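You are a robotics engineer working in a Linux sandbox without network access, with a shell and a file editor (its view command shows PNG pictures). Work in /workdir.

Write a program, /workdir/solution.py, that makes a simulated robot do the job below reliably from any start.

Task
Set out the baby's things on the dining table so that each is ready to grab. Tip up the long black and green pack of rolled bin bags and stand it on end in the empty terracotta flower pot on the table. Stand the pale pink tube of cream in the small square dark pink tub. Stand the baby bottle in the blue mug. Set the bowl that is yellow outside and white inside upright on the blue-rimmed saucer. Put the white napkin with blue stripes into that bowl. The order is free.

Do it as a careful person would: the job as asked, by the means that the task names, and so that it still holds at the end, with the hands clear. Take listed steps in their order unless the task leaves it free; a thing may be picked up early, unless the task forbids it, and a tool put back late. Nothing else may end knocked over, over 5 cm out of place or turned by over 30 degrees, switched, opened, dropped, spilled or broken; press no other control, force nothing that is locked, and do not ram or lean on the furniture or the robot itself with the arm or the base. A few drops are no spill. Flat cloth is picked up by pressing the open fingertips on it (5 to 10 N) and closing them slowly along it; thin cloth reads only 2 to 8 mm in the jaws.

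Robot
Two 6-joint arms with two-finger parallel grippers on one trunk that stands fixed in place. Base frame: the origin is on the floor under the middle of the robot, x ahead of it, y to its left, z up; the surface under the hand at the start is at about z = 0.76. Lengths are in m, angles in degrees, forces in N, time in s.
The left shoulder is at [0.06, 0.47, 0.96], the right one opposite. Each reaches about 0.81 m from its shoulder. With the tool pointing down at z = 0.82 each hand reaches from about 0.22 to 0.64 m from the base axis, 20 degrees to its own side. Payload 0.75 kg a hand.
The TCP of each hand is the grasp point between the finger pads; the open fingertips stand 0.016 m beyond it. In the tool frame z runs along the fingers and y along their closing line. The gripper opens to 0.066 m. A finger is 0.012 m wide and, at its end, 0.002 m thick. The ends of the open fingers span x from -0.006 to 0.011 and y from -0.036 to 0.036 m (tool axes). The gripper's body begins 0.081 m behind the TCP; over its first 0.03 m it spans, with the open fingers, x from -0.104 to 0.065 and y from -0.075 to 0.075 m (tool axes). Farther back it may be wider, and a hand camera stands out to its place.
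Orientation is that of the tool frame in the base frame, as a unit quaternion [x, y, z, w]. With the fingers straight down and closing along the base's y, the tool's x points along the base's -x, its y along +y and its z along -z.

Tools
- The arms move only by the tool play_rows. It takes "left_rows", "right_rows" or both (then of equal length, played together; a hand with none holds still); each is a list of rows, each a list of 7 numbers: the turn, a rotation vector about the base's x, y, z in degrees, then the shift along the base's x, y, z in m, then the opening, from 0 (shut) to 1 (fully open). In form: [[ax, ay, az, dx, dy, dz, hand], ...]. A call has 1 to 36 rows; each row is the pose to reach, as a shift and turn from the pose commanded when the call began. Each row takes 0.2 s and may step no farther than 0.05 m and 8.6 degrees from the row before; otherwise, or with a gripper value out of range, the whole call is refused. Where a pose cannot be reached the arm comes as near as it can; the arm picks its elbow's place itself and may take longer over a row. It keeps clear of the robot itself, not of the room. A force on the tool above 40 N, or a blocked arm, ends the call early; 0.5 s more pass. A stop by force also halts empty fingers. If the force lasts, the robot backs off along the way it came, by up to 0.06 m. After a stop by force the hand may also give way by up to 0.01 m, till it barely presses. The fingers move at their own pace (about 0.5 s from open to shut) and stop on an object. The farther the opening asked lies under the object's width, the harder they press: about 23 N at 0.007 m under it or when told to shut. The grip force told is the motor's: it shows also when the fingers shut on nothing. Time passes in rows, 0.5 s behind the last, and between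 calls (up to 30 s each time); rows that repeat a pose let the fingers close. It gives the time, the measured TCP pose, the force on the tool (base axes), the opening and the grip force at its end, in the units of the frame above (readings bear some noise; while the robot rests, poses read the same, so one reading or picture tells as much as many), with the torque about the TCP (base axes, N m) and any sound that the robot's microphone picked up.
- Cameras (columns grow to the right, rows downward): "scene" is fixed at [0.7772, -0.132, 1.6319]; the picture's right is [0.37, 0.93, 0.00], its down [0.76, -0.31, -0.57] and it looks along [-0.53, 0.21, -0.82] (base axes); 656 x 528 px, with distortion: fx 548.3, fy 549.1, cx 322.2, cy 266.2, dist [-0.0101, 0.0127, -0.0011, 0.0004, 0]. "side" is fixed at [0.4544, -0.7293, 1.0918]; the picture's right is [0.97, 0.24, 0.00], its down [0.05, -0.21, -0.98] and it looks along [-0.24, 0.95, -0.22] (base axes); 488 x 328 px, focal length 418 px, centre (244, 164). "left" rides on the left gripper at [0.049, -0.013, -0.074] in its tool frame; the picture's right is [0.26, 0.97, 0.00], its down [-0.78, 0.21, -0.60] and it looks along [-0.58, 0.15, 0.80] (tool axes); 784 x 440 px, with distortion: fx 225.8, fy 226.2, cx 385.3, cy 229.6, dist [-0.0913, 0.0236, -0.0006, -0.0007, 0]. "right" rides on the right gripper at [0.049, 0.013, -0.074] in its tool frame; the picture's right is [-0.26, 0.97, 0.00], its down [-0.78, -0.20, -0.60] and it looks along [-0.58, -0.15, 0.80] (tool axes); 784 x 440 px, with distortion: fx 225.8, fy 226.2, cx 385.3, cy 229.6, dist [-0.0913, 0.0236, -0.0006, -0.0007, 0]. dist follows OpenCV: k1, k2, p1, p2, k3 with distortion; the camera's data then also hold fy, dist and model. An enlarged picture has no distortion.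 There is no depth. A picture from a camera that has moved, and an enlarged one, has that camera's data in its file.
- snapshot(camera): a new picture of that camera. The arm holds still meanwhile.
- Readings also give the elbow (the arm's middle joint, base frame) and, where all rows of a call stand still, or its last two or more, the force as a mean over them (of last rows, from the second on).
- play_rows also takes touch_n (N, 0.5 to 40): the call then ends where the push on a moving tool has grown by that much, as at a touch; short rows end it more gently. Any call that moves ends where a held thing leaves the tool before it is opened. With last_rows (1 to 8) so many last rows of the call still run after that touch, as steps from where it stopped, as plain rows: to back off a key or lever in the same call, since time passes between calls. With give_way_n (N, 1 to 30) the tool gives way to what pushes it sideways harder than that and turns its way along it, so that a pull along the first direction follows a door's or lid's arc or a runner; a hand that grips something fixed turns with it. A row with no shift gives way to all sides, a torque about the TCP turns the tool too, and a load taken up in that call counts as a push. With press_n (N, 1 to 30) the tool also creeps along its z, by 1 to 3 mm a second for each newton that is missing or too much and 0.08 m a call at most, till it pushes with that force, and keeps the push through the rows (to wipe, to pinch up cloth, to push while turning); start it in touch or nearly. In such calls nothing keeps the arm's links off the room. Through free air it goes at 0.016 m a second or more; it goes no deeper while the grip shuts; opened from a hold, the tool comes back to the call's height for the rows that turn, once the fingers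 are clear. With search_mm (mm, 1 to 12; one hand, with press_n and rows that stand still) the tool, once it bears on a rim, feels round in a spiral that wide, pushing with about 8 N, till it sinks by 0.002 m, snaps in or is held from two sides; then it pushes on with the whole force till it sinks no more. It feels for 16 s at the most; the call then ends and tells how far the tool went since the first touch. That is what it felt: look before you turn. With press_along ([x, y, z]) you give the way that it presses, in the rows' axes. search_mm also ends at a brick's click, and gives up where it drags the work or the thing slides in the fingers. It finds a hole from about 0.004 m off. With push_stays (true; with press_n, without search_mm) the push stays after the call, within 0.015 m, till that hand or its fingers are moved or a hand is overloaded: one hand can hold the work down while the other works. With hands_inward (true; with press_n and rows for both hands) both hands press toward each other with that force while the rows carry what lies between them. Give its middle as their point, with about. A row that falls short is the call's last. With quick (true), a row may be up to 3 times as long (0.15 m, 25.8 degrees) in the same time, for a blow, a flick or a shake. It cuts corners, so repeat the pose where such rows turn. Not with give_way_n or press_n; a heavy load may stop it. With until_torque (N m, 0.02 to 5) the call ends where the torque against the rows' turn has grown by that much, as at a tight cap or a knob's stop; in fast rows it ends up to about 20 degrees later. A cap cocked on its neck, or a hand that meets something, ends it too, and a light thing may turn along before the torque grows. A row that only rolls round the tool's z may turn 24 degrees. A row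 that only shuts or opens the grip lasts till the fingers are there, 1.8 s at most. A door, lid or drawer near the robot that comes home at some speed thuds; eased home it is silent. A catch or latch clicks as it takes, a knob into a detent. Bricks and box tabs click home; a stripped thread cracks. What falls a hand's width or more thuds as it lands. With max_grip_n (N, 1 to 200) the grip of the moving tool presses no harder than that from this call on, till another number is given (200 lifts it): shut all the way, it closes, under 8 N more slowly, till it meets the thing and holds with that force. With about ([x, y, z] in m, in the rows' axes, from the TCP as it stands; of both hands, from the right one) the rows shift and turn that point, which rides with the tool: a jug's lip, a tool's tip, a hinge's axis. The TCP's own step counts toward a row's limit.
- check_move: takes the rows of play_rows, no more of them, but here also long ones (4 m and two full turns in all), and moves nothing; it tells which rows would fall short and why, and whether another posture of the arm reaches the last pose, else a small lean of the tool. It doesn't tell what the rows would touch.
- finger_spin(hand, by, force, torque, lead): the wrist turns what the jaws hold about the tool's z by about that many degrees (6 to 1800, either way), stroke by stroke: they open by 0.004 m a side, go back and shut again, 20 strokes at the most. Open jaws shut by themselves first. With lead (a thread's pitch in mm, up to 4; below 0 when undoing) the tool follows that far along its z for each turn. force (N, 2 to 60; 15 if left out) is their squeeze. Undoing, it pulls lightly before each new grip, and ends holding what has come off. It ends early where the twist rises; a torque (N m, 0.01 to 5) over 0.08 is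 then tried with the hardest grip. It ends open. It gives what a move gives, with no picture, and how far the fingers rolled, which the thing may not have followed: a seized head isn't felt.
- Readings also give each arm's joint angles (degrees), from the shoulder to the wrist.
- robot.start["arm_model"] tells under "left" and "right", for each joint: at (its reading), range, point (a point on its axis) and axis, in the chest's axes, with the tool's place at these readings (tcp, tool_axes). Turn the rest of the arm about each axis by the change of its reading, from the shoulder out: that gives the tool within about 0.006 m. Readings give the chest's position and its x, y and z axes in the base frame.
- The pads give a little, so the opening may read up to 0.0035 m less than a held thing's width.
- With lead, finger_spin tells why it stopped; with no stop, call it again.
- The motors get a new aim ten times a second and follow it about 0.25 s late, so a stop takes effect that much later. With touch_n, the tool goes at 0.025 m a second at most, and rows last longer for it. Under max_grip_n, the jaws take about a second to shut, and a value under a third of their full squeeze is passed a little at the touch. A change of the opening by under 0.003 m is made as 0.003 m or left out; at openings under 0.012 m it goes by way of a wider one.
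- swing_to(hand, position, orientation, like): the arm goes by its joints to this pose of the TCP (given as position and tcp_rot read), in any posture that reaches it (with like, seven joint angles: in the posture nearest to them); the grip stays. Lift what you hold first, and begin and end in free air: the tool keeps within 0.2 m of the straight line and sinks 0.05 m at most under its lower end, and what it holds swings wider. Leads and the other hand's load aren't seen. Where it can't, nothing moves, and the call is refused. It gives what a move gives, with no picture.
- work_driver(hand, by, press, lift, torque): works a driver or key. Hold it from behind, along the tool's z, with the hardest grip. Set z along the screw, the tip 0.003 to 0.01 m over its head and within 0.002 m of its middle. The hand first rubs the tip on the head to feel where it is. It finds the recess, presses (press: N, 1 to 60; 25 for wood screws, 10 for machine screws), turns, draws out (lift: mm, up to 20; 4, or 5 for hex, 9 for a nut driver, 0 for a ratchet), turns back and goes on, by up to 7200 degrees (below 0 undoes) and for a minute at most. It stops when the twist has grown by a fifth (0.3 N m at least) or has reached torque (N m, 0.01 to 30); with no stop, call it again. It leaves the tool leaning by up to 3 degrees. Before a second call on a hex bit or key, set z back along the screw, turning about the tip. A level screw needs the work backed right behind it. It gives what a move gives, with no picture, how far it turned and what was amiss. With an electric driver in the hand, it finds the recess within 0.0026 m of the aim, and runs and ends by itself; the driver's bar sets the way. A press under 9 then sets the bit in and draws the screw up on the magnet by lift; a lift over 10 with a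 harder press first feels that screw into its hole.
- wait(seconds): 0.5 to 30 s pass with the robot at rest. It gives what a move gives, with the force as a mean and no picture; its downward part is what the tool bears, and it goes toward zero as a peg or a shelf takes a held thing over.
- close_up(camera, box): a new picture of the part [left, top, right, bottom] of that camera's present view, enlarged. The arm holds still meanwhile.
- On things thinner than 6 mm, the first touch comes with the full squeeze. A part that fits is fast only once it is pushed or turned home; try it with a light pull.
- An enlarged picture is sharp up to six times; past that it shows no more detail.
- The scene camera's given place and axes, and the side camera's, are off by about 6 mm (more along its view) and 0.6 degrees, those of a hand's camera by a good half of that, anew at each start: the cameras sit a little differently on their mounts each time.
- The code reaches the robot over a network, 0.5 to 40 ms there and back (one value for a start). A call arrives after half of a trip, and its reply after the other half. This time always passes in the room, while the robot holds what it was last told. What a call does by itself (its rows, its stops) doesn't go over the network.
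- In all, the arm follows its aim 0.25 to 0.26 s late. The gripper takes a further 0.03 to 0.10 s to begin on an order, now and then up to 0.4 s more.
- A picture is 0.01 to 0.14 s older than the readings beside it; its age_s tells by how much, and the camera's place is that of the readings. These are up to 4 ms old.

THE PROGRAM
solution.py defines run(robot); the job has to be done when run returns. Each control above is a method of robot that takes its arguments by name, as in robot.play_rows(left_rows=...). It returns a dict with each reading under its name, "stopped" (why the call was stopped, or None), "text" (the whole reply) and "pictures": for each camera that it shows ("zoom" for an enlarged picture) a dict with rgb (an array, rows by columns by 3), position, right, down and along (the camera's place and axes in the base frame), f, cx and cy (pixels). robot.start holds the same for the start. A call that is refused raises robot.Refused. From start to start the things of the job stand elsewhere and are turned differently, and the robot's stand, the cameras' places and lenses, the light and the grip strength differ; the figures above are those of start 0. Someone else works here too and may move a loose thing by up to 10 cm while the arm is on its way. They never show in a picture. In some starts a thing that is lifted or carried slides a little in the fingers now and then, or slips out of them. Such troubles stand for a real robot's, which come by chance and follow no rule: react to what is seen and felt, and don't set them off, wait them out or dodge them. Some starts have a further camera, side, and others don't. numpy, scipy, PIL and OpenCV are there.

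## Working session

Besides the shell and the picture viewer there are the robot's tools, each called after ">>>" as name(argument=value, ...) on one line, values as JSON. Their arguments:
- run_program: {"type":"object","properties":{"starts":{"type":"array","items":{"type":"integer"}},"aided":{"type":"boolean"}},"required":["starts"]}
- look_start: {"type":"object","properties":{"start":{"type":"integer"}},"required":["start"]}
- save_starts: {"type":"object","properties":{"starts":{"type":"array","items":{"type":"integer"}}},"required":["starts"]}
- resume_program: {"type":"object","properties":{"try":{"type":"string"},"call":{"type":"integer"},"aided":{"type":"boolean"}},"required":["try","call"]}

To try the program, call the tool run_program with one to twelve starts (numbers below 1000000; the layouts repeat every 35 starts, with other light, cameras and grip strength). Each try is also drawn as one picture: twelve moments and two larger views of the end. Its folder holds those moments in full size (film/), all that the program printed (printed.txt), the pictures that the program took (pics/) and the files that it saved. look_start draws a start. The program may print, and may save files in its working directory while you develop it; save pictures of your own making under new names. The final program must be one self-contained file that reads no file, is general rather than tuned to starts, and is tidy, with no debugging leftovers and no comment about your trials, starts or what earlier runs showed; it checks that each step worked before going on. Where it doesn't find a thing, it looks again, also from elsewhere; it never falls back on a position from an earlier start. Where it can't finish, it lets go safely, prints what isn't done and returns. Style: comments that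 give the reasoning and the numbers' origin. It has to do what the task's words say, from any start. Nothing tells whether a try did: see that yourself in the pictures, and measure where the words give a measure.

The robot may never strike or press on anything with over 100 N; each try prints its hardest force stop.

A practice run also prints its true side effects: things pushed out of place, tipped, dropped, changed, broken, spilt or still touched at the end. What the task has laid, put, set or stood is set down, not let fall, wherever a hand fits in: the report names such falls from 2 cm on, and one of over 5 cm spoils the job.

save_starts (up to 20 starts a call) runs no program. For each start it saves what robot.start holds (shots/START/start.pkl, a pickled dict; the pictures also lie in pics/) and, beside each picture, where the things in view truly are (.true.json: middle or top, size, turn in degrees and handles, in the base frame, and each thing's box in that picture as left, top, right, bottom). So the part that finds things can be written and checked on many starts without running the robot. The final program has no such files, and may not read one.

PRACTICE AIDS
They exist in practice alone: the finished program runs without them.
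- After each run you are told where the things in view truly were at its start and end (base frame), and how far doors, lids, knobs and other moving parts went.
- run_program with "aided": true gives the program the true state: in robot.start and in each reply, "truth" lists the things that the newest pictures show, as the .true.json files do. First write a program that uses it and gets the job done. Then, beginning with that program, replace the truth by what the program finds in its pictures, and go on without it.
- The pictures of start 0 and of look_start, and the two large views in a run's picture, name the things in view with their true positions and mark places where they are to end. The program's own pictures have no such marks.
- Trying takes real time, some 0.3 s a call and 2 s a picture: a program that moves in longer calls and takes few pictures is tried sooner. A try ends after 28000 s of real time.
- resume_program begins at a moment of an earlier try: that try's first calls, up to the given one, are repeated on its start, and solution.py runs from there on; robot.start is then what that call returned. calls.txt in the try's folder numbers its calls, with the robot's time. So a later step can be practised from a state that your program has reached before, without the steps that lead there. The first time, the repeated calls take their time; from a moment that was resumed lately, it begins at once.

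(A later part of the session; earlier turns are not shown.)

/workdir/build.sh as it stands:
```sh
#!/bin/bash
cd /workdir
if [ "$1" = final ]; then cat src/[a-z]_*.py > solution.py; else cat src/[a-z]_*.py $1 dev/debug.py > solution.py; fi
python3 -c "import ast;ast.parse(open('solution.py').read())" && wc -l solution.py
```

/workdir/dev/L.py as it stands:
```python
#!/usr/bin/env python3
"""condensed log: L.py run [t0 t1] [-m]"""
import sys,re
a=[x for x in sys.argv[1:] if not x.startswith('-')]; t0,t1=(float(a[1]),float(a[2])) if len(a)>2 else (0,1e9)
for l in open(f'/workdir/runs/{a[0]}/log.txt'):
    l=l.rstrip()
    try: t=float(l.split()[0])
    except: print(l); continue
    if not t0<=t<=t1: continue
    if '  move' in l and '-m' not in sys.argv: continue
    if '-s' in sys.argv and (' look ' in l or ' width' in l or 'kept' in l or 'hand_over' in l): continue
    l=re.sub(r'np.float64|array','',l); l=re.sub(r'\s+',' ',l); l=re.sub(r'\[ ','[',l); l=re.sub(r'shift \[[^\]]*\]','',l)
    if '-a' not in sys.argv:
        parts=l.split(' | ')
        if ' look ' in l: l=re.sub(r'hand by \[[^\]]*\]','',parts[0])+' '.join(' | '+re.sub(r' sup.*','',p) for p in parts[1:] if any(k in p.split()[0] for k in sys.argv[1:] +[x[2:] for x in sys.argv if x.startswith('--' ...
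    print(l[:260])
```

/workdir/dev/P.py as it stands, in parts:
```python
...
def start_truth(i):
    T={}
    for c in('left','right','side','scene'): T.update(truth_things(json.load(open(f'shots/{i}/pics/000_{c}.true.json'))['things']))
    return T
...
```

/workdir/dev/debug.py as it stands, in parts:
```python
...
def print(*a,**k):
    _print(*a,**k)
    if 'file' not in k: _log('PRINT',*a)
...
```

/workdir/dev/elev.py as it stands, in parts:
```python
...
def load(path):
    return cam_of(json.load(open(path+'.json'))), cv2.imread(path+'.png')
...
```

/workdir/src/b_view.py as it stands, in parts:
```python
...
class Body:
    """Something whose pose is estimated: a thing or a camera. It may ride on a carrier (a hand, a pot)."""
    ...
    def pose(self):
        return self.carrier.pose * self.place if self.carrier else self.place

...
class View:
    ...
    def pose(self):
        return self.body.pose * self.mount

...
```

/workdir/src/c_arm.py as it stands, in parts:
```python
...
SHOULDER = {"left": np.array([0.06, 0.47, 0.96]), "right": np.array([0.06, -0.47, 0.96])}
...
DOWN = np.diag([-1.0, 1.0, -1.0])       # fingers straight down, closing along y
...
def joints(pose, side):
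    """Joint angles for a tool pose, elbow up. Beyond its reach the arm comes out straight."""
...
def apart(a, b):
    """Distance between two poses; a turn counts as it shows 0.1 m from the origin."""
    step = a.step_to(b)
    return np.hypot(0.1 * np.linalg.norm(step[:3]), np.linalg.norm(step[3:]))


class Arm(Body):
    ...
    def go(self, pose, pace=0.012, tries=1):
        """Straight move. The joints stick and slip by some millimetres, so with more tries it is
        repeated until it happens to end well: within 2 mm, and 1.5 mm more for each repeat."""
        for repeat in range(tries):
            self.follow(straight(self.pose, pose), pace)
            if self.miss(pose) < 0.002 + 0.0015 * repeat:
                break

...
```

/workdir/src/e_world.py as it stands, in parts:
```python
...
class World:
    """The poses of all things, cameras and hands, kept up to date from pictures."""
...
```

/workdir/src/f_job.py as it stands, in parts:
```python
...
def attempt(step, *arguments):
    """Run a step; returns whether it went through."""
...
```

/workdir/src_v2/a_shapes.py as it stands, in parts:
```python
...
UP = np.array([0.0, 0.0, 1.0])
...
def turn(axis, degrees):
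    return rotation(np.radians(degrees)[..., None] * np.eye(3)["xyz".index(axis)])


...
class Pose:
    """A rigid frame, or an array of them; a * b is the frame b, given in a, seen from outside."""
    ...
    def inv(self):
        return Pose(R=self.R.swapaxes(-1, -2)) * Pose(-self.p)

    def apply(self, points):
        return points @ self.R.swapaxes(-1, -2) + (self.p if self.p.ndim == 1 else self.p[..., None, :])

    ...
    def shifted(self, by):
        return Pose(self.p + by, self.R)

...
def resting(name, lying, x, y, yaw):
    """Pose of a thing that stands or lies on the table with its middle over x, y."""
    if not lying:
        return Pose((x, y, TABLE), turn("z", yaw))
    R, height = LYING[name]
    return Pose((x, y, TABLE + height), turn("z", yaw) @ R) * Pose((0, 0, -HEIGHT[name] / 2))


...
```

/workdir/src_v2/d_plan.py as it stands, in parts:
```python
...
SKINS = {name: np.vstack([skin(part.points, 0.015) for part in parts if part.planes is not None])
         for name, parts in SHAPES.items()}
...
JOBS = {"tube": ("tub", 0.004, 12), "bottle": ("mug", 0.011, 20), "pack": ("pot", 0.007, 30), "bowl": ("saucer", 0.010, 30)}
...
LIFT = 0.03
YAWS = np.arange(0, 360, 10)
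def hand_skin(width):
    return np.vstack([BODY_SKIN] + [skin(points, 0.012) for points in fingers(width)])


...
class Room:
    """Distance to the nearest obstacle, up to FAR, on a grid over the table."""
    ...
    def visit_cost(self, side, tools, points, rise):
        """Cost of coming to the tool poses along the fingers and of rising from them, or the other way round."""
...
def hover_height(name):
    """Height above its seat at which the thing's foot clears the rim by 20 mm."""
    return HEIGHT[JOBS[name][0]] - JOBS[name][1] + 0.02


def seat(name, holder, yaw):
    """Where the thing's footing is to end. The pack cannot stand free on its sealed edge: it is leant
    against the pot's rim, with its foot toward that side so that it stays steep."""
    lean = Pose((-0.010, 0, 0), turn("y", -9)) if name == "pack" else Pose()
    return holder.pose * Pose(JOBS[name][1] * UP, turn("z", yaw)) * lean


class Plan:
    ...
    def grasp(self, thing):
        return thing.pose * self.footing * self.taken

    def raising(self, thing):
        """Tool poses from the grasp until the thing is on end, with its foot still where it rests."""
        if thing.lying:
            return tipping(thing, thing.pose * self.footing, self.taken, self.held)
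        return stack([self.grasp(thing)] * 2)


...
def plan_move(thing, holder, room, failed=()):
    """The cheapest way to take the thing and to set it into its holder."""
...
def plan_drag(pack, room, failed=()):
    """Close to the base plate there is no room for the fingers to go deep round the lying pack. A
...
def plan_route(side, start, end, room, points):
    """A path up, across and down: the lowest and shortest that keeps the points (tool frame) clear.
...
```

```bash
cd /workdir && dev/L.py 017_start44 170 186 -m --bowl | cut -c1-200; grep REPLY runs/017_start44/log.txt | sed 's/.*left_joint/left_joint/' | cut -c1-120; dev/L.py 017_start52 200 218 -m --bowl | grep -v REPLY| cut -c1-200;  grep REPLY runs/017_start52/log.txt | sed 's/.*left_joint/left_joint/' | cut -c1-120;  dev/L.py 017_start51 120 146 -m --pack | grep -v REPLY| cut -c1-200; grep REPLY runs/017_start51/log.txt | sed 's/.*left_joint/left_joint/' | cut -c1-120
```

```text
171.7 #148 width 0 -> 5.8 force 30.0 hand moved [0.9 0.1 -1.5]
173.4 #149 move left to [564.6 -4.6 845. ] tilt 33 len 30 top 845 err [1.2 1.6 -0. ] [-2.3 2.8 -23. ] w 5.8
173.4 #152 look 28 left  [0.7 0.3 1.4]  | bowl* err [1.3 -0.3 0.8] tilt 3/3 z 0.801 
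175.9 #153 REPLY t: 175.9 | left_position: [0.56, -0.0065, 0.8382] | left_tcp_rot: [0.067, 0.958, -0.139, 0.243] | left_wrist_force: [4.5, -5.2, 3.1] | left_moment: [0.31, 0.27, 0.04] | left_gripper_w
175.9 #153 move left to [324.7 297.1 854.7] tilt 32 len 596 top 976 err [1.5 3.6 159.5] [239. -299.8 -15.7] w 5.8
175.9 #153 PRINT Trying again: stopped in row 3 (left hand): the force on the tool passed its limit at 40 N (the readings are from after the stop); the commanded pose is now the measured one
177.6 #154 move left to [563.6 -2.7 869. ] tilt 32 len 30 top 869 err [1.6 1.4 0.3] [-2. 3.3 -21. ] w 5.8
177.6 #157 look 29 left  [-0.3 -0.3 0. ]  | bowl* err [0.8 -1. 0.6] tilt 3/3 z 0.825 
180.6 #158 REPLY t: 180.6 | left_position: [0.5507, 0.0051, 0.8461] | left_tcp_rot: [0.068, 0.969, -0.108, 0.212] | left_wrist_force: [-19.5, 20.1, -3.3] | left_moment: [0.11, -0.03, 0.0] | left_gripp
180.6 #158 move left to [359.9 317.8 854.8] tilt 32 len 614 top 991 err [5.8 1.5 120. ] [193.5 -309.8 -8. ] w 5.8
180.6 #158 PRINT Trying again: stopped in row 4 (left hand): the force on the tool passed its limit at 40 N (the readings are from after the stop); the commanded pose is now the measured one
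182.3 #159 move left to [553.4 8. 876.8] tilt 27 len 30 top 877 err [0.1 -0.2 -0.4] [2. -1.7 -0.9] w 5.8
182.3 #162 look 30 left  [-0.7 -0.3 0.1]  | bowl* err [-0. -1.5 1.5] tilt 5/5 z 0.850 
185.0 #163 REPLY t: 185.0 | left_position: [0.5498, 0.0071, 0.8774] | left_tcp_rot: [0.069, 0.97, -0.102, 0.208] | left_wrist_force: [4.8, -5.3, 2.4] | left_moment: [0.32, 0.27, 0.09] | left_gripper_w
185.0 #163 move left to [324.2 297.2 855.3] tilt 32 len 533 top 975 err [8.6 -1.1 160.3] [227.3 -287.7 22.9] w 5.8
185.0 #163 PRINT Trying again: stopped in row 3 (left hand): the force on the tool passed its limit at 40 N (the readings are from after the stop); the commanded pose is now the measured one
left_joint angles: [45.4, 60.0, 0.0, 39.9, -8.3, 48.4, 41.0] | left_elbow: [0.263, 0.2642, 1.0581] | right_
left_joint angles: [45.4, 59.4, 0.0, 38.0, -8.0, 56.2, 40.2] | left_elbow: [0.2631, 0.265, 1.0618] | ri
left_joint angles: [45.4, 58.4, 0.0, 33.6, -7.7, 62.2, 39.2] | left_elbow: [0.261, 0.266, 1.066] | right_po
left_joint angles: [44.8, 57.1, 0.0, 42.4, -8.1, 54.0, 39.7] | left_elbow: [0.2619, 0.2701, 1.073] | right_po
left_joint angles: [45.0, 61.6, 0.0, 45.2, -0.5, 29.4, 19.1] | left_elbow: [0.2659, 0.2629, 1.05] | rig
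200.3 #159 width 0 -> 3.5 force 30.4 hand moved [0. -1.6 -1.8]
202.1 #160 move left to [527.3 73.4 843.5] tilt 17 len 30 top 844 err [1.6 1.7 -0.3] [-4.1 4.1 -20.3] w 3.5
202.1 #163 look 30 left  [0.1 0.2 0.8]  | bowl* err [-0.7 1.3 -0.7] tilt 1/1 z 0.802 
206.8 #164 move left to [324.9 305.6 854.3] tilt 16 len 697 top 974 err [0.9 0.5 53. ] [166.3 -237.4 123.6] w 3.5
206.8 #164 PRINT Trying again: stopped in row 12 (left hand): the force on the tool passed its limit at 40 N (the readings are from after the stop); the commanded pose is now the measured one
208.8 #165 move left to [491.2 68.2 1007.9] tilt 15 len 30 top 1008 err [0.2 0.1 0.1] [0.9 0.1 -6. ] w 3.5
208.8 #168 look 31 left  [0.9 0.8 0.3]  | bowl* err [0.3 1.3 -0.1] tilt 2/1 z 0.979 
208.8 #168 route cost 88.4
212.2 #169 move left to [316. 265.3 853.1] tilt 17 len 487 top 1002 err [3.3 -1.1 90.3] [163.4 -191.6 135.2] w 3.5
212.2 #169 PRINT Trying again: stopped in row 7 (left hand): the force on the tool passed its limit at 40 N (the readings are from after the stop); the commanded pose is now the measured one
213.9 #170 move left to [479.4 73.7 1018.3] tilt 14 len 30 top 1018 err [0.4 0.4 0.2] [1.1 -0.5 -5.9] w 3.5
213.9 #173 seek bowl 0.44 0.1s kept
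213.9 #173 look 32 left  [0.9 2.3 -6.8]  | bowl* err [-1.7 8.6 -5.1] tilt 2/3 z 0.988 
213.9 #173 route cost 91.1
217.8 #174 move left to [310.2 263.9 853.6] tilt 14 len 538 top 1006 err [3.3 -0.2 85.1] [155.3 -186. 139.8] w 3.5
217.8 #174 PRINT Trying again: stopped in row 7 (left hand): the force on the tool passed its limit at 40 N (the readings are from after the stop); the commanded pose is now the measured one
left_joint angles: [39.9, 47.3, 0.0, 32.5, 9.1, 89.9, 19.9] | left_elbow: [0.2599, 0.3029, 1.1201] |
left_joint angles: [40.4, 45.4, 0.0, 33.8, 9.0, 92.3, 18.8] | left_elbow: [0.255, 0.304, 1.1278] | rig
left_joint angles: [41.3, 44.0, 0.0, 34.0, 8.8, 95.1, 17.9] | left_elbow: [0.249, 0.3039, 1.1351] | 
120.2 #105 move left to [325.7 145.8 890. ] tilt 21 len 1 top 890 err [0.2 0.1 -0.2] [0.7 -0.1 -0.1] w 46.7
121.4 #106 width 0 -> 46.6 force 19.7 hand moved [0.3 0.2 0.1]
121.4 #109 seek pack 0.44 0.5s kept
121.4 #109 look 20 left  [0. 1.1 1.7]  | pack* err [0.4 0.6 -1.5] tilt 20/69 z 0.852 
132.8 #111 move left to [584.8 128.8 1026.1] tilt 30 len 405 top 1034 err [0.3 1.8 -0.4] [-0.1 0. -14. ] w 46.6
132.8 #114 look 21 left  [-4.1 -4.4 -0.3]  | pack* err [0.1 0.5 0.6] tilt 5/84 z 0.966 
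135.3 #115 move left to [585.1 128.9 1017.9] tilt 24 len 9 top 1018 err [-0.8 -0.8 0.3] [-1.3 0.8 12. ] w 46.6
136.6 #116 move left to [585.1 128.9 1017.9] tilt 24 len 12 top 1030 err [0.2 0. -0.1] [0.1 0.7 0.2] w 46.6
136.6 #119 look 22 left  [-0.2 0.5 0.7]  | pack* err [0.1 1. 0.5] tilt 9/80 z 0.974 
138.8 #120 move left to [585.1 128.6 990.9] tilt 23 len 28 top 1019 err [0.9 0.8 1.2] [-0.1 0.6 3.4] w 46.6
138.8 #120 PRINT Trying again: stopped in row 5 (left hand): the force on the tool passed its limit at 40 N (the readings are from after the stop); the commanded pose is now the measured one
140.7 #121 move left to [585. 129.2 1024.4] tilt 22 len 30 top 1024 err [-0.2 -0.1 -0.3] [-2.9 1.4 -0.2] w 46.6
141.9 #122 width 0 -> 46.6 force 19.5 hand moved [-0.1 -0.5 1.6]
141.9 #125 look 23 left  [0.5 0.7 1.1]  | pack* err [0.3 1.4 0.8] tilt 9/79 z 0.982 
141.9 #125 PRINT Trying again: the pack cannot be set down as it is held
144.7 #126 move left to [582.5 130.8 1056.9] tilt 23 len 30 top 1057 err [0.7 0.8 -0. ] [-7.1 5.7 -18.7] w 46.6
145.8 #127 width 0 -> 46.6 force 19.9 hand moved [0. -0.1 -0. ]
145.8 #130 look 24 left  [0.2 0.6 0.7]  | pack* err [-0.1 1.9 0.9] tilt 10/78 z 0.994 
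145.8 #130 PRINT Trying again: the pack cannot be set down as it is held
145.8 #130 route cost 176.1
left_joint angles: [36.4, 48.0, 0.0, 30.1, -9.4, 81.9, -156.3] | left_elbow: [0.272, 0.314, 1.1161] |
```

View /workdir/runs/017_start52/film.png

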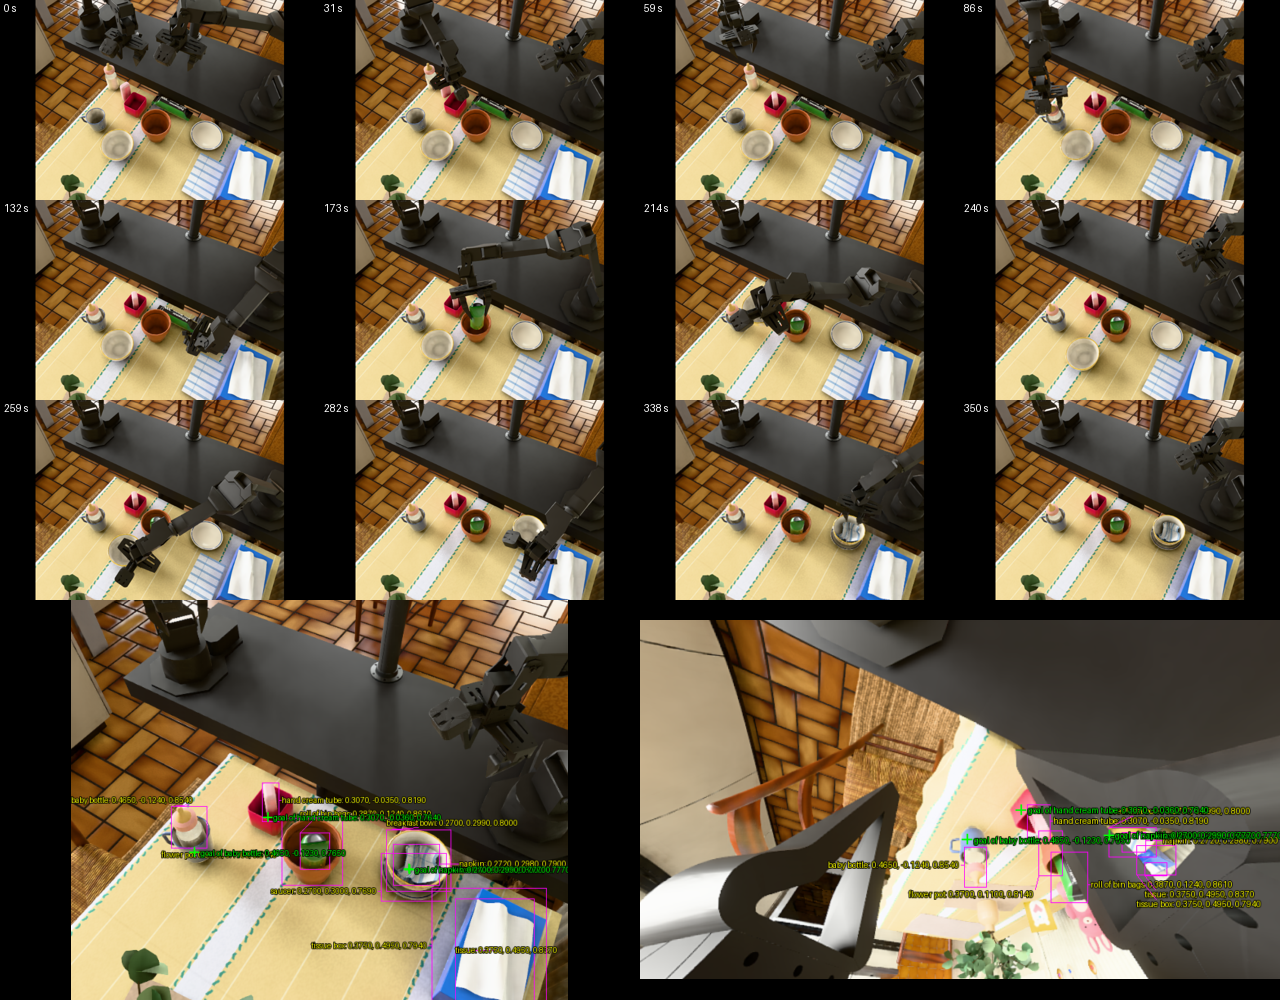

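```bash
cd /workdir && sed -n '150,166p' runs/017_start44/calls.txt | cut -c1-200; ls runs/017_start44/pics | head -5; cat > dev/f1.py <<'E'
import sys; sys.path.insert(0,'dev')
from P import *
import glob
rows=[]
for f in sorted(glob.glob('runs/01[5-7]_*/dbg.pkl')):
    D=pickle.load(open(f,'rb')); q=np.degrees([m[5] for m in D['moves']]); w=np.array([m[6] for m in D['moves']])
    k=np.argsort(q[:,2])[:4]
    print(f[5:17],' '.join('%s%.0f/%.0f%s'%(D['moves'][i][0][0],q[i,2],q[i,1],'*' if w[i]<.054 and abs(w[i]-.036)>.002 else '') for i in k), 'n<45:',(q[:,2]<45).sum(),'n<55:',(q[:,2]<55).sum(),'of',len(q))
E
python3 dev/f1.py
```

```text
150 173.5 s snapshot
151 173.5 s snapshot
152 173.5 s snapshot
153 175.9 s play_rows
154 177.6 s play_rows
155 177.7 s snapshot
156 177.7 s snapshot
157 177.7 s snapshot
158 180.6 s play_rows
159 182.3 s play_rows
160 182.3 s snapshot
161 182.4 s snapshot
162 182.4 s snapshot
163 185.0 s play_rows
164 187.7 s play_rows
165 189.6 s play_rows
166 192.4 s play_rows
000_left.json
000_left.png
000_right.json
000_right.png
000_scene.json
015_start39/ l35/38* l46/39* l53/40 l54/39 n<45: 1 n<55: 4 of 122
015_start54/ r36/52 r36/55 l47/50 r48/53 n<45: 2 n<55: 11 of 83
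015_start71/ l55/51* l57/51 l57/51 l57/51 n<45: 0 n<55: 1 of 77
015_start78/ l55/38* l58/31* l59/48* l59/40 n<45: 0 n<55: 0 of 94
016_start36/ l55/51* l56/43 l57/51 l57/42 n<45: 0 n<55: 0 of 80
016_start37/ l34/48 l36/49 l42/50 l43/49 n<45: 4 n<55: 8 of 82
016_start49/ l65/28* r67/24* l67/26* l67/25* n<45: 0 n<55: 0 of 67
016_start58/ r43/45* r44/45* l45/53 r47/47 n<45: 3 n<55: 8 of 62
016_start62/ l48/55* l50/55 l50/55 l51/51 n<45: 0 n<55: 7 of 90
017_start40/ r54/39* r55/43 r56/42* l60/49* n<45: 0 n<55: 2 of 78
017_start41/ l33/63 l35/59 l35/40* l35/46* n<45: 5 n<55: 7 of 68
017_start42/ r49/48 r53/43* r53/45* r55/45* n<45: 0 n<55: 4 of 75
017_start44/ l33/59* l33/51* l34/58* l36/56* n<45: 13 n<55: 20 of 84
017_start45/ l57/38* l57/38* l58/36* l59/37* n<45: 0 n<55: 0 of 68
017_start46/ l33/53 l34/52 l34/50* l37/48 n<45: 10 n<55: 12 of 66
017_start48/ l47/45* l48/55* l49/47* l49/45* n<45: 0 n<55: 16 of 67
017_start50/ l32/44* l40/50 l42/45* l47/47* n<45: 3 n<55: 10 of 79
017_start51/ l13/52* l14/53* l18/46* l23/49* n<45: 12 n<55: 18 of 107
017_start52/ l15/53* l17/53* l33/47* l34/45* n<45: 6 n<55: 19 of 82
017_start53/ r45/39* r45/40* r46/40* l48/54 n<45: 0 n<55: 13 of 110
017_start73/ l34/62* l36/62 l38/49* l39/61 n<45: 9 n<55: 26 of 65
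```

```bash
cd /workdir && for r in 017_start41 017_start50 017_start53; do echo == $r; dev/L.py $r -s | grep -v "press\|PRINT Try\|REPLY" | cut -c1-200; done
```

```text
== 017_start41
 6.9 #6 survey pot 0.89 tub 0.81 tissue box 0.66 mug 0.64 tube 0.78 bottle 0.76 saucer 0.82 bowl 0.77 pack 0.64
 6.9 #6 PLAN tube right cost 5.2 (([-25.4, 43.1, -86.6]), ([0., 0., 92.]), ([50. , -0. , -86.6]), (0.056))
 50.7 #45 PLAN bottle right cost 3.2 (([-0., 0., -100.]), ([0., 0., 124.]), ([0., 0., -100.]), (0.066))
 91.6 #81 PLAN pack left cost 6.3 (([-8.4, 49.2, -86.7]), ([0., 0., 143.]), ([-70.4, 6.2, -70.7]), (0.066))
144.0 #124 PLAN bowl left cost 3.0 (([9.5, -25.6, -96.2]), ([-20.9, 57.3, 56. ]), ([9.4, -25.9, -96.1]), (0.036))
166.1 #145 PRINT Trouble: stopped in row 6 (left hand): the held thing left the tool; the commanded pose is now the measured one
178.1 #153 seek bowl found [582. 158.1 792.7]
178.1 #156 PLAN bowl left cost 2.7 (([13.1, -27.3, -95.3]), ([0., 61., 56.]), ([13.1, -27.3, -95.3]), (0.036))
269.4 #217 BOWL share 0.168 out 0.0 cm2 [0. 0. 0.] table 0 [[0.364, 0.338, 0.825], [0.311, 0.354, 0.811], [0.293, 0.266, 0.801], [0.343, 0.26, 0.793]]
276.7 #225 PRINT All five things are set out.
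276.7 #225 END real 844 s {'play_rows': (98, 568), 'snapshotscene': (42, 62), 'snapshotside': (42, 30), 'snapshotleft': (25, 36), 'snapshotright': (18, 24)}
== 017_start50
 8.2 #7 survey pot 0.87 tub 0.88 tissue box 0.60 mug 0.58 tube 0.78 bottle 0.76 saucer 0.79 bowl 0.85 pack 0.63
 8.2 #7 PLAN tube left cost 5.3 (([49.9, -3.6, -86.6]), ([0., 0., 92.]), ([-50. , 0. , -86.6]), (0.056))
 38.2 #27 PRINT Trouble: stopped in row 5 (left hand): the held thing left the tool; the commanded pose is now the measured one
 52.8 #35 seek tube found [272.6 15.7 815. ]
 52.8 #38 PLAN bottle right cost 3.2 (([-0., -0., -100.]), ([0., 0., 124.]), ([0., 0., -100.]), (0.066))
 95.6 #75 PLAN pack left cost 12.1 (([-15. , -36. , -92.1]), ([0., 0., 143.]), ([-70.4, -6.2, -70.7]), (0.066))
149.9 #120 PLAN bowl left cost 8.0 (([36.8, 3.3, -92.9]), ([-46.7, 39.2, 56. ]), ([37. , 2.7, -92.9]), (0.036))
169.5 #139 PRINT Trouble: stopped in row 5 (left hand): the held thing left the tool; the commanded pose is now the measured one
182.6 #147 seek bowl found [543.6 55.2 792.8]
182.6 #150 PLAN tube left cost 4.5 (([-0., -0., -100.]), ([0., 0., 92.]), ([0., 0., -100.]), (0.056))
223.9 #185 PLAN bowl left cost 14.1 (([30.2, -2.2, -95.3]), ([-52.8, 30.5, 56. ]), ([30.2, -2.4, -95.3]), (0.036))
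329.5 #250 BOWL share 0.393 out 11.8 cm2 [-4. 11. 0.] table 0 [[0.327, 0.341, 0.817], [0.241, 0.413, 0.858], [0.211, 0.345, 0.835], [0.289, 0.298, 0.813]]
334.3 #257 PRINT All five things are set out.
334.3 #257 END real 923 s {'play_rows': (115, 636), 'snapshotscene': (47, 74), 'snapshotside': (47, 31), 'snapshotleft': (37, 46), 'snapshotright': (11, 16)}
== 017_start53
 7.1 #6 seek tube 0.50 0.0s ->0.64 by [1.2 -2.3 0. ] tilt 0
 7.1 #6 survey pot 0.89 tub 0.76 tissue box 0.49 mug 0.60 tube 0.62 bottle 0.80 saucer 0.83 bowl 0.72 pack 0.58
 7.1 #6 PLAN tube right cost 5.8 (([-0., 0., -100.]), ([0., 0., 92.]), ([0., 0., -100.]), (0.056))
 52.8 #41 PLAN bottle right cost 3.4 (([6.5, 11.3, -99.1]), ([0., 0., 124.]), ([6.5, 11.3, -99.1]), (0.066))
 96.3 #81 PLAN pack left cost 258.0 (([-17.8, 11.4, -97.7]), ([0., 0., 143.]), ([-69.6, 12.3, -70.7]), (0.066))
139.3 #106 PLAN pack left cost 19.1 (([-1.1, 38.5, -92.3]), ([0., 0., 143.]), ([-49.8, -4.4, -86.6]), (0.066))
164.0 #122 PRINT Trouble: stopped in row 10 (left hand): the held thing left the tool; the commanded pose is now the measured one
176.2 #130 seek pack found [255.5 66.8 786. ]
176.2 #133 PLAN bowl left cost 2.4 (([9.4, -25.6, -96.2]), ([-20.9, 57.3, 56. ]), ([9.4, -25.9, -96.1]), (0.036))
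216.8 #172 PLAN pack left cost 20.5 (([17. , 3.5, -98.5]), ([0., 0., 143.]), ([-49.2, -8.7, -86.6]), (0.066))
245.1 #195 PRINT Trouble: stopped in row 4 (left hand): the held thing left the tool; the commanded pose is now the measured one
256.2 #203 seek pack found [272.6 103.6 785.5]
256.2 #206 PLAN pack left cost 415.1 (([0.5, -1.1, -100. ]), ([0., 0., 143.]), ([-70.7, 0. , -70.7]), (0.066))
297.5 #230 PLAN pack left cost 24.5 (([10.9, 17.9, -97.8]), ([0., 0., 143.]), ([-49.2, -8.7, -86.6]), (0.066))
342.2 #272 seek pack 0.25 3.3s ->0.58 by [7.9 8. 13.9] tilt 13
342.2 #272 PLAN pack left cost 7.8 (([13.4, -12.6, -98.3]), ([0., 0., 143.]), ([-13.1, 0. , -99.1]), (0.066))
365.4 #292 route cost 187.3
447.7 #341 BOWL share 0.250 out 0.0 cm2 [0. 0. 0.] table 0 [[0.291, 0.253, 0.804], [0.285, 0.337, 0.819], [0.211, 0.317, 0.804], [0.23, 0.242, 0.804]]
456.8 #346 seek pack 0.52 2.9s ->0.59 by [3.8 -3.5 0.8] tilt 11
456.8 #349 PRINT All five things are set out.
456.8 #349 END real 1167 s {'play_rows': (156, 743), 'snapshotscene': (64, 91), 'snapshotside': (64, 40), 'snapshotleft': (46, 51), 'snapshotright': (19, 25)}
```

```bash
cd /workdir && f(){ dev/L.py "$@" | grep -v "REPLY" | cut -c1-170; echo; }; f 017_start41 158 167 -m --bowl; f 017_start50 27 39 -m --tube;  f 017_start50 163 170 -m --bowl; f 017_start53 156 165 -m --pack; f 017_start53 229 246 -m --pack;  f 017_start53 318 385 -m --pack
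```

```text
158.9 #139 move left to [579.3 169. 816.1] tilt 16 len 3 top 819 err [-0.1 0.3 0.1] [-1.2 1.9 -2.1] w 35.6
160.6 #140 width 0 -> 5.0 force 32.9 hand moved [-0. 0.5 0.2]
162.3 #141 move left to [578.1 171.5 844.2] tilt 16 len 30 top 844 err [1.1 1.7 0.3] [-4. 3. -22.1] w 5.0
162.3 #144 look 27 left  [0.2 0.5 0. ]  | bowl* err [0.3 0.1 -0.2] tilt 0/0 z 0.800 
166.1 #145 move left to [372. 341.3 853.6] tilt 14 len 509 top 955 err [-1.5 -0.5 69. ] [208.5 -169.5 71.1] w 0.0
166.1 #145 PRINT Trouble: stopped in row 6 (left hand): the held thing left the tool; the commanded pose is now the measured one

 28.7 #21 move left to [249.1 14.6 852. ] tilt 30 len 31 top 878 err [-0.1 0.1 0.1] [-0.4 -0. 0.2] w 55.9
 32.3 #22 width 0 -> 24.6 force 9.7 hand moved [0.6 -0.9 -0.2]
 34.0 #23 move left to [249.3 13.6 882. ] tilt 30 len 30 top 882 err [1.6 0.3 0.3] [0. 2.2 -11.2] w 24.6
 34.0 #26 look 4 left  [0.2 0.4 0.1]  | tube* err [0. 0.8 1. ] tilt 2/2 z 0.834 
 38.2 #27 move left to [402.6 43.7 936. ] tilt 30 len 281 top 966 err [1.9 0.1 -9.9] [-151.6 -30.9 13.5] w 0.0
 38.2 #27 PRINT Trouble: stopped in row 5 (left hand): the held thing left the tool; the commanded pose is now the measured one

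164.0 #134 width 0 -> 3.5 force 32.9 hand moved [2.4 -0.2 0. ]
165.8 #135 move left to [509.8 77.9 847.4] tilt 22 len 30 top 847 err [1.9 1.8 0.6] [-3.3 4.4 -20.9] w 3.5
165.8 #138 look 25 left  [0.1 -0.3 0.1]  | bowl* err [0.5 -0.2 0.3] tilt 1/0 z 0.801 
169.5 #139 move left to [259.6 297. 855.2] tilt 20 len 618 top 962 err [0.8 0.3 -108.8] [250. -218.6 50.1] w 0.0
169.5 #139 PRINT Trouble: stopped in row 5 (left hand): the held thing left the tool; the commanded pose is now the measured one

157.6 #120 move left to [255.6 42.6 785.8] tilt 23 len 30 top 813 err [-0.2 0.3 0.3] [-0.7 1.5 0. ] w 65.7
160.4 #121 width 0 -> 49.5 force 7.2 hand moved [0.8 0.9 -0.2]
164.0 #122 move left to [255.6 42.6 891.7] tilt 7 len 106 top 892 err [17.6 3.4 0.9] [0.5 -3.7 -21.9] w 20.7
164.0 #122 PRINT Trouble: stopped in row 10 (left hand): the held thing left the tool; the commanded pose is now the measured one

231.3 #186 move left to [265.7 18.9 786.1] tilt 9 len 30 top 816 err [0.1 0.1 -0.3] [-1.4 1.6 -2.5] w 65.4
232.4 #187 move left to [265.7 18.9 786.1] tilt 9 len 3 top 786 err [-0.3 0.1 -0. ] [0.7 -1.8 1.6] w 65.4
235.1 #188 width 0 -> 48.3 force 7.3 hand moved [1.1 -0.3 -0.3]
238.3 #189 move left to [265.7 18.9 891.7] tilt 6 len 106 top 892 err [1.6 0.3 0.1] [-0.3 0.7 -10.5] w 47.4
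239.9 #190 move left to [265.7 18.9 891.7] tilt 6 len 11 top 892 err [-0.2 0.1 -0.1] [-1. -0.4 -1.1] w 47.1
241.0 #191 width 0 -> 46.8 force 24.9 hand moved [0.3 -0. 0.4]
241.0 #194 seek pack 0.42 0.5s kept
241.0 #194 look 36 left  [-1.3 0.6 2.3]  | pack* err [4.3 -15. -1. ] tilt 26/67 z 0.851 
245.1 #195 move left to [354.5 101.6 1028.2] tilt 23 len 302 top 1055 err [15.3 6.8 -9.4] [-89.1 -85. -74.6] w 0.0
245.1 #195 PRINT Trouble: stopped in row 4 (left hand): the held thing left the tool; the commanded pose is now the measured one

318.5 #247 move left to [280.5 24.8 898.3] tilt 10 len 10 top 898 err [0.2 -0. -0.1] [0.8 0.1 -0.8] w 49.5
319.6 #248 width 0 -> 49.5 force 24.6 hand moved [0.3 0.1 0.4]
319.6 #251 seek pack 0.43 0.4s kept
319.6 #251 look 46 left  [0.2 -0.1 -1.1]  | pack* err [1. -1.7 -4.5] tilt 9/97 z 0.855 
326.1 #253 move left to [364.2 91.4 1028.2] tilt 9 len 299 top 1059 err [-0.2 0.4 0.3] [2.2 2.8 3.1] w 49.5
326.1 #256 seek pack 0.51 0.4s kept
326.1 #256 look 47 left  [-0.9 -1.1 0.9]  | pack* err [0.4 0.9 -0.1] tilt 6/95 z 0.988 
328.9 #257 move left to [366.4 88.4 1016.6] tilt 5 len 16 top 1032 err [-1. -0.4 -0.2] [-2.5 1.2 8.8] w 49.5
330.2 #258 move left to [366.4 88.4 1016.6] tilt 5 len 9 top 1025 err [0.2 -0.2 0. ] [-0.2 0.7 0.6] w 49.5
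330.2 #261 seek pack 0.50 0.4s kept
330.2 #261 look 48 left  [0.1 -0.5 -0. ]  | pack* err [0.1 0.6 0. ] tilt 8/94 z 0.975 
333.1 #262 move left to [367.2 87.7 988.3] tilt 4 len 29 top 1017 err [-0.2 -0.1 0.1] [0.1 0.1 -0.5] w 49.5
333.1 #265 look 49 left  [0.4 0.4 0.4]  | pack* err [0.3 -0.2 0.6] tilt 8/94 z 0.946 
337.1 #266 move left to [367.7 88.1 905.8] tilt 4 len 82 top 988 err [-0.1 0.3 0. ] [-2.2 2.5 -0.7] w 49.5
338.4 #267 move left to [367.7 88.1 898.8] tilt 4 len 7 top 905 err [-0.4 -0.1 0. ] [1.2 -2.4 5.1] w 49.5
340.1 #268 width 66 -> 66.0 force 0.0 hand moved [1.1 -1.5 -0.1]
342.2 #269 move left to [366.1 82. 963.7] tilt 4 len 60 top 964 err [1.4 1. -0.2] [-1.2 2. -11.1] w 66.0
342.2 #272 seek pack 0.25 3.3s ->0.58 by [7.9 8. 13.9] tilt 13
342.2 #272 look 50 left  [-0.2 0.4 -1.1]  | tissue box err [-3.4 0.9 7.3] tilt 0/0 z 0.794  | pack* err [5.1 -12. -2.9] tilt 14/103 z 0.859 
342.2 #272 PLAN pack left cost 7.8 (([13.4, -12.6, -98.3]), ([0., 0., 143.]), ([-13.1, 0. , -99.1]), (0.066))
353.6 #274 move left to [324.5 109.9 991.8] tilt 11 len 175 top 1037 err [-0.6 0.4 -0.2] [0.3 4. 6.2] w 66.0
353.6 #277 look 51 left  [-0.2 1.3 0.4]  | tissue box err [-3.6 1.2 7.2] tilt 0/0 z 0.794  | pack* err [1.6 -5.2 -1.7] tilt 11/103 z 0.859 
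356.0 #278 move left to [327.4 104.3 964.2] tilt 4 len 36 top 998 err [-0.3 -0.4 -0.3] [-0.6 -0.6 2.2] w 66.0
356.0 #281 look 52 left  [-0.3 0.1 -0.3]  | tissue box err [-3.7 1.3 7.2] tilt 0/0 z 0.794  | pack* err [1.2 -3.6 -1.7] tilt 11/103 z 0.859 
358.4 #282 move left to [329.6 103.9 934.4] tilt 4 len 32 top 966 err [0.1 0. 0.2] [-0.5 1.4 -2.5] w 66.0
358.4 #285 look 53 left  [-0.3 0.1 0.5]  | tissue box err [-3.4 1.4 7.2] tilt 0/0 z 0.794  | pack* err [1.5 -2.6 -1.5] tilt 12/103 z 0.859 
360.9 #286 move left to [331.3 104.6 904.5] tilt 5 len 28 top 932 err [-0.3 0.3 -0.1] [-0.8 0.8 1.6] w 66.0
362.0 #287 move left to [331.3 104.6 904.5] tilt 5 len 2 top 906 err [0.1 -0.2 -0.1] [0.9 -1.1 -0.9] w 66.0
363.7 #288 width 0 -> 50.1 force 24.6 hand moved [0.1 -0.5 -0.2]
365.4 #289 move left to [332.3 103. 933.4] tilt 5 len 30 top 933 err [1.3 0.8 0.3] [-1.3 1.5 -9.4] w 50.1
365.4 #292 look 54 left  [-0. -0. -0.9]  | tissue box err [-3.3 1.4 7.1] tilt 0/0 z 0.794  | pack* err [0.2 0. -0.1] tilt 12/103 z 0.880 
365.4 #292 route cost 187.3
372.2 #294 move left to [324.5 109.5 1025.2] tilt 2 len 324 top 1133 err [-0.3 -0.1 0. ] [-5.4 2.3 1.3] w 50.1
372.2 #297 seek pack 0.49 0.4s kept
372.2 #297 look 55 left  [0.3 -0.5 0.7]  | pack* err [0. -2.5 1.6] tilt 9/101 z 0.982 
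374.9 #298 move left to [324.9 110.6 1017.2] tilt 3 len 11 top 1027 err [-0.7 -0.7 -0.2] [-0.1 2.1 7.3] w 50.1
376.0 #299 move left to [324.9 110.6 1017.2] tilt 3 len 8 top 1024 err [0.3 -0.1 0.2] [0.6 0. 1.2] w 50.1
376.0 #302 seek pack 0.50 0.4s kept
376.0 #302 look 56 left  [0. -0.3 0.4]  | tissue box err [-4. 1.5 7.1] tilt 0/0 z 0.794  | pack* err [0.7 -1.9 1.4] tilt 10/101 z 0.974 
379.0 #303 move left to [325. 110.8 990.1] tilt 2 len 29 top 1019 err [0.4 -0. -0.3] [-0.4 -0.3 -3. ] w 50.1
380.2 #304 move left to [325. 110.8 990.1] tilt 2 len 3 top 990 err [0.4 0.5 0.3] [0.1 1.9 -2.8] w 50.1
380.2 #307 look 57 left  [-0.4 0.1 -0.2]  | tissue box err [-3.9 1.6 7. ] tilt 0/0 z 0.794  | pack* err [0. -1.8 1.2] tilt 8/100 z 0.942 
384.0 #308 move left to [324.5 110.8 908.4] tilt 3 len 79 top 987 err [-0.7 -0.5 -0.1] [-1.5 1.6 6.6] w 50.1
```

```bash
cd /workdir && cat > dev/p2.py <<'E'
import sys; sys.path.insert(0,'dev')
from P import *
def e(p,side): return np.degrees(joints(p,side)[...,2]).min()
for i in map(int,sys.argv[1:]):
    T=start_truth(i); out=[]; t0=time.time()
    if 'tissue box' not in T: T['tissue box']=Body(resting('tissue box',False,T['saucer'].pose.p[0]+.105,T['saucer'].pose.p[1]+.195,0),'tissue box')
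    for name in JOBS:
        th,ho=T[name],T[JOBS[name][0]]; room=Room([t for n,t in T.items() if n!=name]); nd=0
        plan=plan_move(th,ho,room)
        while name=='pack' and plan.cost>25 and nd<3:
            d,g=plan_drag(th,room)
            if not(d.cost+8<plan.cost and apart(d.grasp(th),g)>.005): break
            th.place=g*d.grasp(th).inv()*th.pose; nd+=1; plan=plan_move(th,ho,room)
        if plan.side is None: out.append(name+' NONE'); continue
        s=plan.side; path=plan.raising(th); hv=hover_height(name); pts=hand_skin(plan.width)
        goals=seat(name,ho,YAWS)*plan.held; c=room.visit_cost(s,goals,pts,hv)+.5*abs(joints(goals,s)-joints(path[-1],s)).max(1); k=c.argmin()
        load=np.vstack([hand_skin(.04),(plan.held.inv()*plan.footing.inv()).apply(SKINS[name])])
        rc,route=plan_route(s,path[-1].shifted(LIFT*UP*(not th.lying)),goals[k].shifted(hv*UP),room,load)
        out.append('%s %s%s c%3.0f e%3.0f/%3.0f/%3.0f t%2.0f'%(name[:4],s[0],'d'*nd,plan.cost,e(path,s),e(route,s),min(e(goals[k],s),e(goals[k].shifted(hv*UP),s)),np.degrees(np.arccos(-path[0].R[2,2]))))
        th.place=seat(name,ho,YAWS[k])*plan.footing.inv()
    print('%2d'%i,' | '.join(out),flush=True)
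E
(python3 dev/p2.py $(seq 0 17) > /tmp/a1 &  python3 dev/p2.py $(seq 18 34) > /tmp/a2; wait); cat /tmp/a1 /tmp/a2
```

```text
 0 tube l c  7 e 71/ 60/ 89 t30 | bott r c  3 e107/ 62/ 67 t 0 | pack ld c  8 e116/ 68/ 73 t23 | bowl l c  3 e 59/ 44/121 t16
 1 tube l c  6 e 85/ 57/ 62 t 0 | bott r c  3 e104/ 62/ 67 t 0 | pack ld c 29 e 98/ 93/ 93 t17 | bowl l c  3 e 61/ 42/122 t16
 2 tube l c  5 e 62/ 47/ 74 t 8 | bott r c  4 e126/ 48/ 54 t15 | pack ld c  9 e123/ 72/ 77 t30 | bowl l c  2 e 68/ 42/123 t16
 3 tube r c  9 e 74/ 39/ 46 t15 | bott r c  3 e101/ 68/ 73 t 0 | pack l c 10 e104/ 42/ 50 t37 | bowl l c  3 e 49/ 44/121 t18
 4 tube l c  7 e 65/ 50/ 56 t 0 | bott r c  3 e106/ 66/ 71 t 0 | pack ld c  8 e122/ 72/ 77 t30 | bowl l c  2 e 67/ 40/121 t16
 5 tube l c  5 e 73/ 51/ 57 t 8 | bott r c  3 e105/ 71/ 76 t 0 | pack ld c 10 e114/ 61/ 67 t30 | bowl l c  3 e 60/ 52/117 t16
 6 tube r c  5 e 92/ 60/ 64 t30 | bott r c  3 e114/ 67/ 72 tnan | pack l c  6 e 76/ 84/ 88 t15 | bowl l c  3 e 61/ 47/121 t18
 7 tube r c  5 e 77/ 52/ 53 t30 | bott r c  3 e120/ 59/ 64 tnan | pack ld c  5 e 99/ 55/ 61 t 0 | bowl l c  5 e 76/ 65/127 t18
 8 tube l c  5 e 72/ 47/ 53 t 0 | bott r c  3 e113/ 63/ 68 t 0 | pack l c 12 e107/ 46/ 53 t10 | bowl l c  4 e 60/ 46/116 t16
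 9 tube l c  5 e105/ 70/ 73 t30 | bott r c  3 e 91/ 36/ 67 t 0 | pack l c  4 e101/ 76/ 81 t 0 | bowl l c  8 e 44/ 36/101 t34
10 tube l c  5 e 85/ 48/ 54 t 0 | bott r c  3 e115/ 66/ 70 t 0 | pack ld c  6 e113/ 68/ 72 t 7 | bowl l c  2 e 65/ 36/121 t16
11 tube l c  5 e 48/ 36/ 76 t30 | bott r c  3 e109/ 56/ 61 t 0 | pack l c 15 e 82/ 86/ 91 t15 | bowl l c  3 e 65/ 52/113 t18
12 tube l c  5 e 82/ 49/ 54 t30 | bott r c  3 e106/ 61/ 66 t 0 | pack l c  9 e105/ 60/ 65 t37 | bowl l c  4 e 52/ 36/110 t16
13 tube l c  6 e 50/ 36/ 45 t23 | bott r c  3 e106/ 55/ 60 t 0 | pack l c  4 e 58/ 76/ 83 t23 | bowl l c  4 e 50/ 36/121 t18
14 tube l c  5 e 92/ 82/ 85 t30 | bott r c  3 e104/ 66/ 71 t 0 | pack l c 19 e 98/ 58/ 63 t21 | bowl l c  3 e 72/ 56/126 t16
15 tube l c  5 e 90/ 72/ 76 t30 | bott r c  3 e 98/ 49/ 55 t 0 | pack l c 16 e104/ 53/ 59 t10 | bowl l c  7 e 64/ 47/118 t18
16 tube r c 13 e 70/ 48/ 60 t30 | bott r c  3 e 90/ 62/ 67 t 0 | pack l c  4 e 80/ 51/ 52 t 8 | bowl l c 12 e 46/ 36/ 95 t40
17 tube r c  8 e 99/ 65/ 69 t 0 | bott r c  3 e127/ 52/ 57 t 8 | pack ld c 11 e 97/ 58/ 63 t23 | bowl l c  4 e 49/ 36/117 t18
18 tube r c  6 e 77/ 56/ 61 t30 | bott r c  3 e111/ 39/ 47 t 8 | pack ld c 18 e 70/ 67/ 87 t16 | bowl l c  2 e 71/ 66/118 t16
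19 tube l c  6 e 47/ 36/ 57 t 0 | bott r c  3 e110/ 50/ 56 tnan | pack ldd c 16 e 89/ 68/ 73 t 0 | bowl l c  2 e 65/ 36/127 t16
20 tube l c  5 e 83/ 74/ 87 t30 | bott r c  3 e111/ 49/ 55 t 8 | pack l c  8 e 98/ 65/ 70 t10 | bowl l c  4 e 62/ 43/125 t18
21 tube l c  7 e 75/ 62/ 66 t 0 | bott r c  3 e 91/ 56/ 61 t 0 | pack ld c 16 e103/ 96/104 t 5 | bowl l c  2 e 64/ 36/119 t16
22 tube l c  7 e 55/ 40/ 77 t30 | bott r c  3 e104/ 55/ 61 tnan | pack l c  4 e 94/ 47/ 54 t 0 | bowl l c  9 e 52/ 36/109 t47
23 tube l c  7 e 68/ 44/ 49 t30 | bott r c  3 e108/ 79/ 83 t 0 | pack l c  4 e 64/ 73/ 84 t15 | bowl l c  2 e 69/ 54/129 t16
24 tube l c  7 e 84/ 60/ 64 t30 | bott r c  3 e110/ 57/ 62 t 8 | pack l c 13 e 60/ 70/ 78 t30 | bowl l c  3 e 55/ 51/121 t18
25 tube r c  5 e102/ 36/ 42 t 8 | bott r c  4 e119/ 46/ 52 t15 | pack l c  4 e 94/ 43/ 50 t 0 | bowl l c  6 e 49/ 36/107 t18
26 tube r c  8 e 99/ 36/ 42 t 0 | bott r c  3 e113/ 64/ 68 t 0 | pack l c  8 e 72/ 82/ 92 t15 | bowl l c  5 e 48/ 43/100 t22
27 tube l c  6 e 88/ 73/ 76 t30 | bott r c  3 e110/ 70/ 75 t 0 | pack ld c  6 e101/ 55/ 60 t 7 | bowl l c  3 e 56/ 50/111 t18
28 tube l c  5 e 74/ 40/ 46 t15 | bott r c  3 e109/ 79/ 83 t 0 | pack l c 11 e 59/ 69/ 74 t30 | bowl l c  3 e 51/ 37/104 t18
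29 tube l c  5 e 65/ 46/ 52 t 0 | bott r c  4 e121/ 36/ 39 t15 | pack ld c 17 e 86/ 96/106 t23 | bowl l c  2 e 69/ 62/118 t16
30 tube r c  6 e 89/ 55/ 60 t 8 | bott r c  3 e113/ 50/ 55 t15 | pack l c 10 e 85/ 67/ 72 t10 | bowl l c  3 e 66/ 56/121 t18
31 tube l c  6 e 78/ 68/ 79 t30 | bott r c  3 e112/ 68/ 72 t 0 | pack ld c 10 e 96/ 91/103 t10 | bowl l c  3 e 54/ 36/119 t16
32 tube l c  7 e 58/ 41/ 86 t15 | bott r c  4 e124/ 36/ 39 t15 | pack ld c  7 e110/ 91/ 96 t 0 | bowl l c  5 e 87/ 77/118 t18
33 tube l c  5 e 77/ 67/ 76 t30 | bott r c  3 e 99/ 48/ 54 t 0 | pack l c  7 e 84/ 87/ 91 t23 | bowl l c  3 e 68/ 59/112 t16
34 tube r c  4 e 79/ 58/ 62 tnan | bott r c  4 e123/ 47/ 53 t15 | pack l c 11 e 68/ 70/ 77 t23 | bowl l c  3 e 62/ 47/118 t16/workdir/dev/p2.py:19: RuntimeWarning: invalid value encountered in arccos
  out.append('%s %s%s c%3.0f e%3.0f/%3.0f/%3.0f t%2.0f'%(name[:4],s[0],'d'*nd,plan.cost,e(path,s),e(route,s),min(e(goals[k],s),e(goals[k].shifted(hv*UP),s)),np.degrees(np.arccos(-path[0].R[2,2]))))
/workdir/dev/p2.py:19: RuntimeWarning: invalid value encountered in arccos
  out.append('%s %s%s c%3.0f e%3.0f/%3.0f/%3.0f t%2.0f'%(name[:4],s[0],'d'*nd,plan.cost,e(path,s),e(route,s),min(e(goals[k],s),e(goals[k].shifted(hv*UP),s)),np.degrees(np.arccos(-path[0].R[2,2]))))
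```

```bash
cd /workdir && cat > dev/x_stretch.py <<'E'


def run(robot):
    world = World(robot)
    for arm in world.arms.values():
        attempt(rest, world, arm)
    arm = world.arms["left"]
    def at(elbow, zw, tilt):
        r = np.sqrt(.306**2+.3**2+2*.306*.3*np.cos(np.radians(elbow-11.3)))
        d = np.array([np.cos(-.7), np.sin(-.7), 0]); R = turn("z", -40) @ turn("y", -tilt) @ DOWN
        return Pose(SHOULDER["left"] + d*np.sqrt(r*r-(zw-.96)**2) + (zw-.96)*UP + .2*R[:, 2], R)
    for zw, tilt in ((1.2, 20), (1.08, 60)):
        for pace in (0.02, 0.008, 0.003):
            out = []
            for e in (75, 55, 45, 35, 45, 55, 75):
                try:
                    arm.go(at(e, zw, tilt), pace if out else 0.02); s = ''
                except Trouble as t:
                    s = 'STOP'
                f = robot.wait(seconds=0.5)["left_wrist_force"]
                out.append('%d:%s%.0f/%.0f F%.0f' % (e, s, np.degrees(arm.q[2]), np.degrees(arm.q[1]), np.linalg.norm(f)))
            print(zw, pace, ' | '.join(out))
E
./build.sh dev/x_stretch.py
```

```text
1661 solution.py
```

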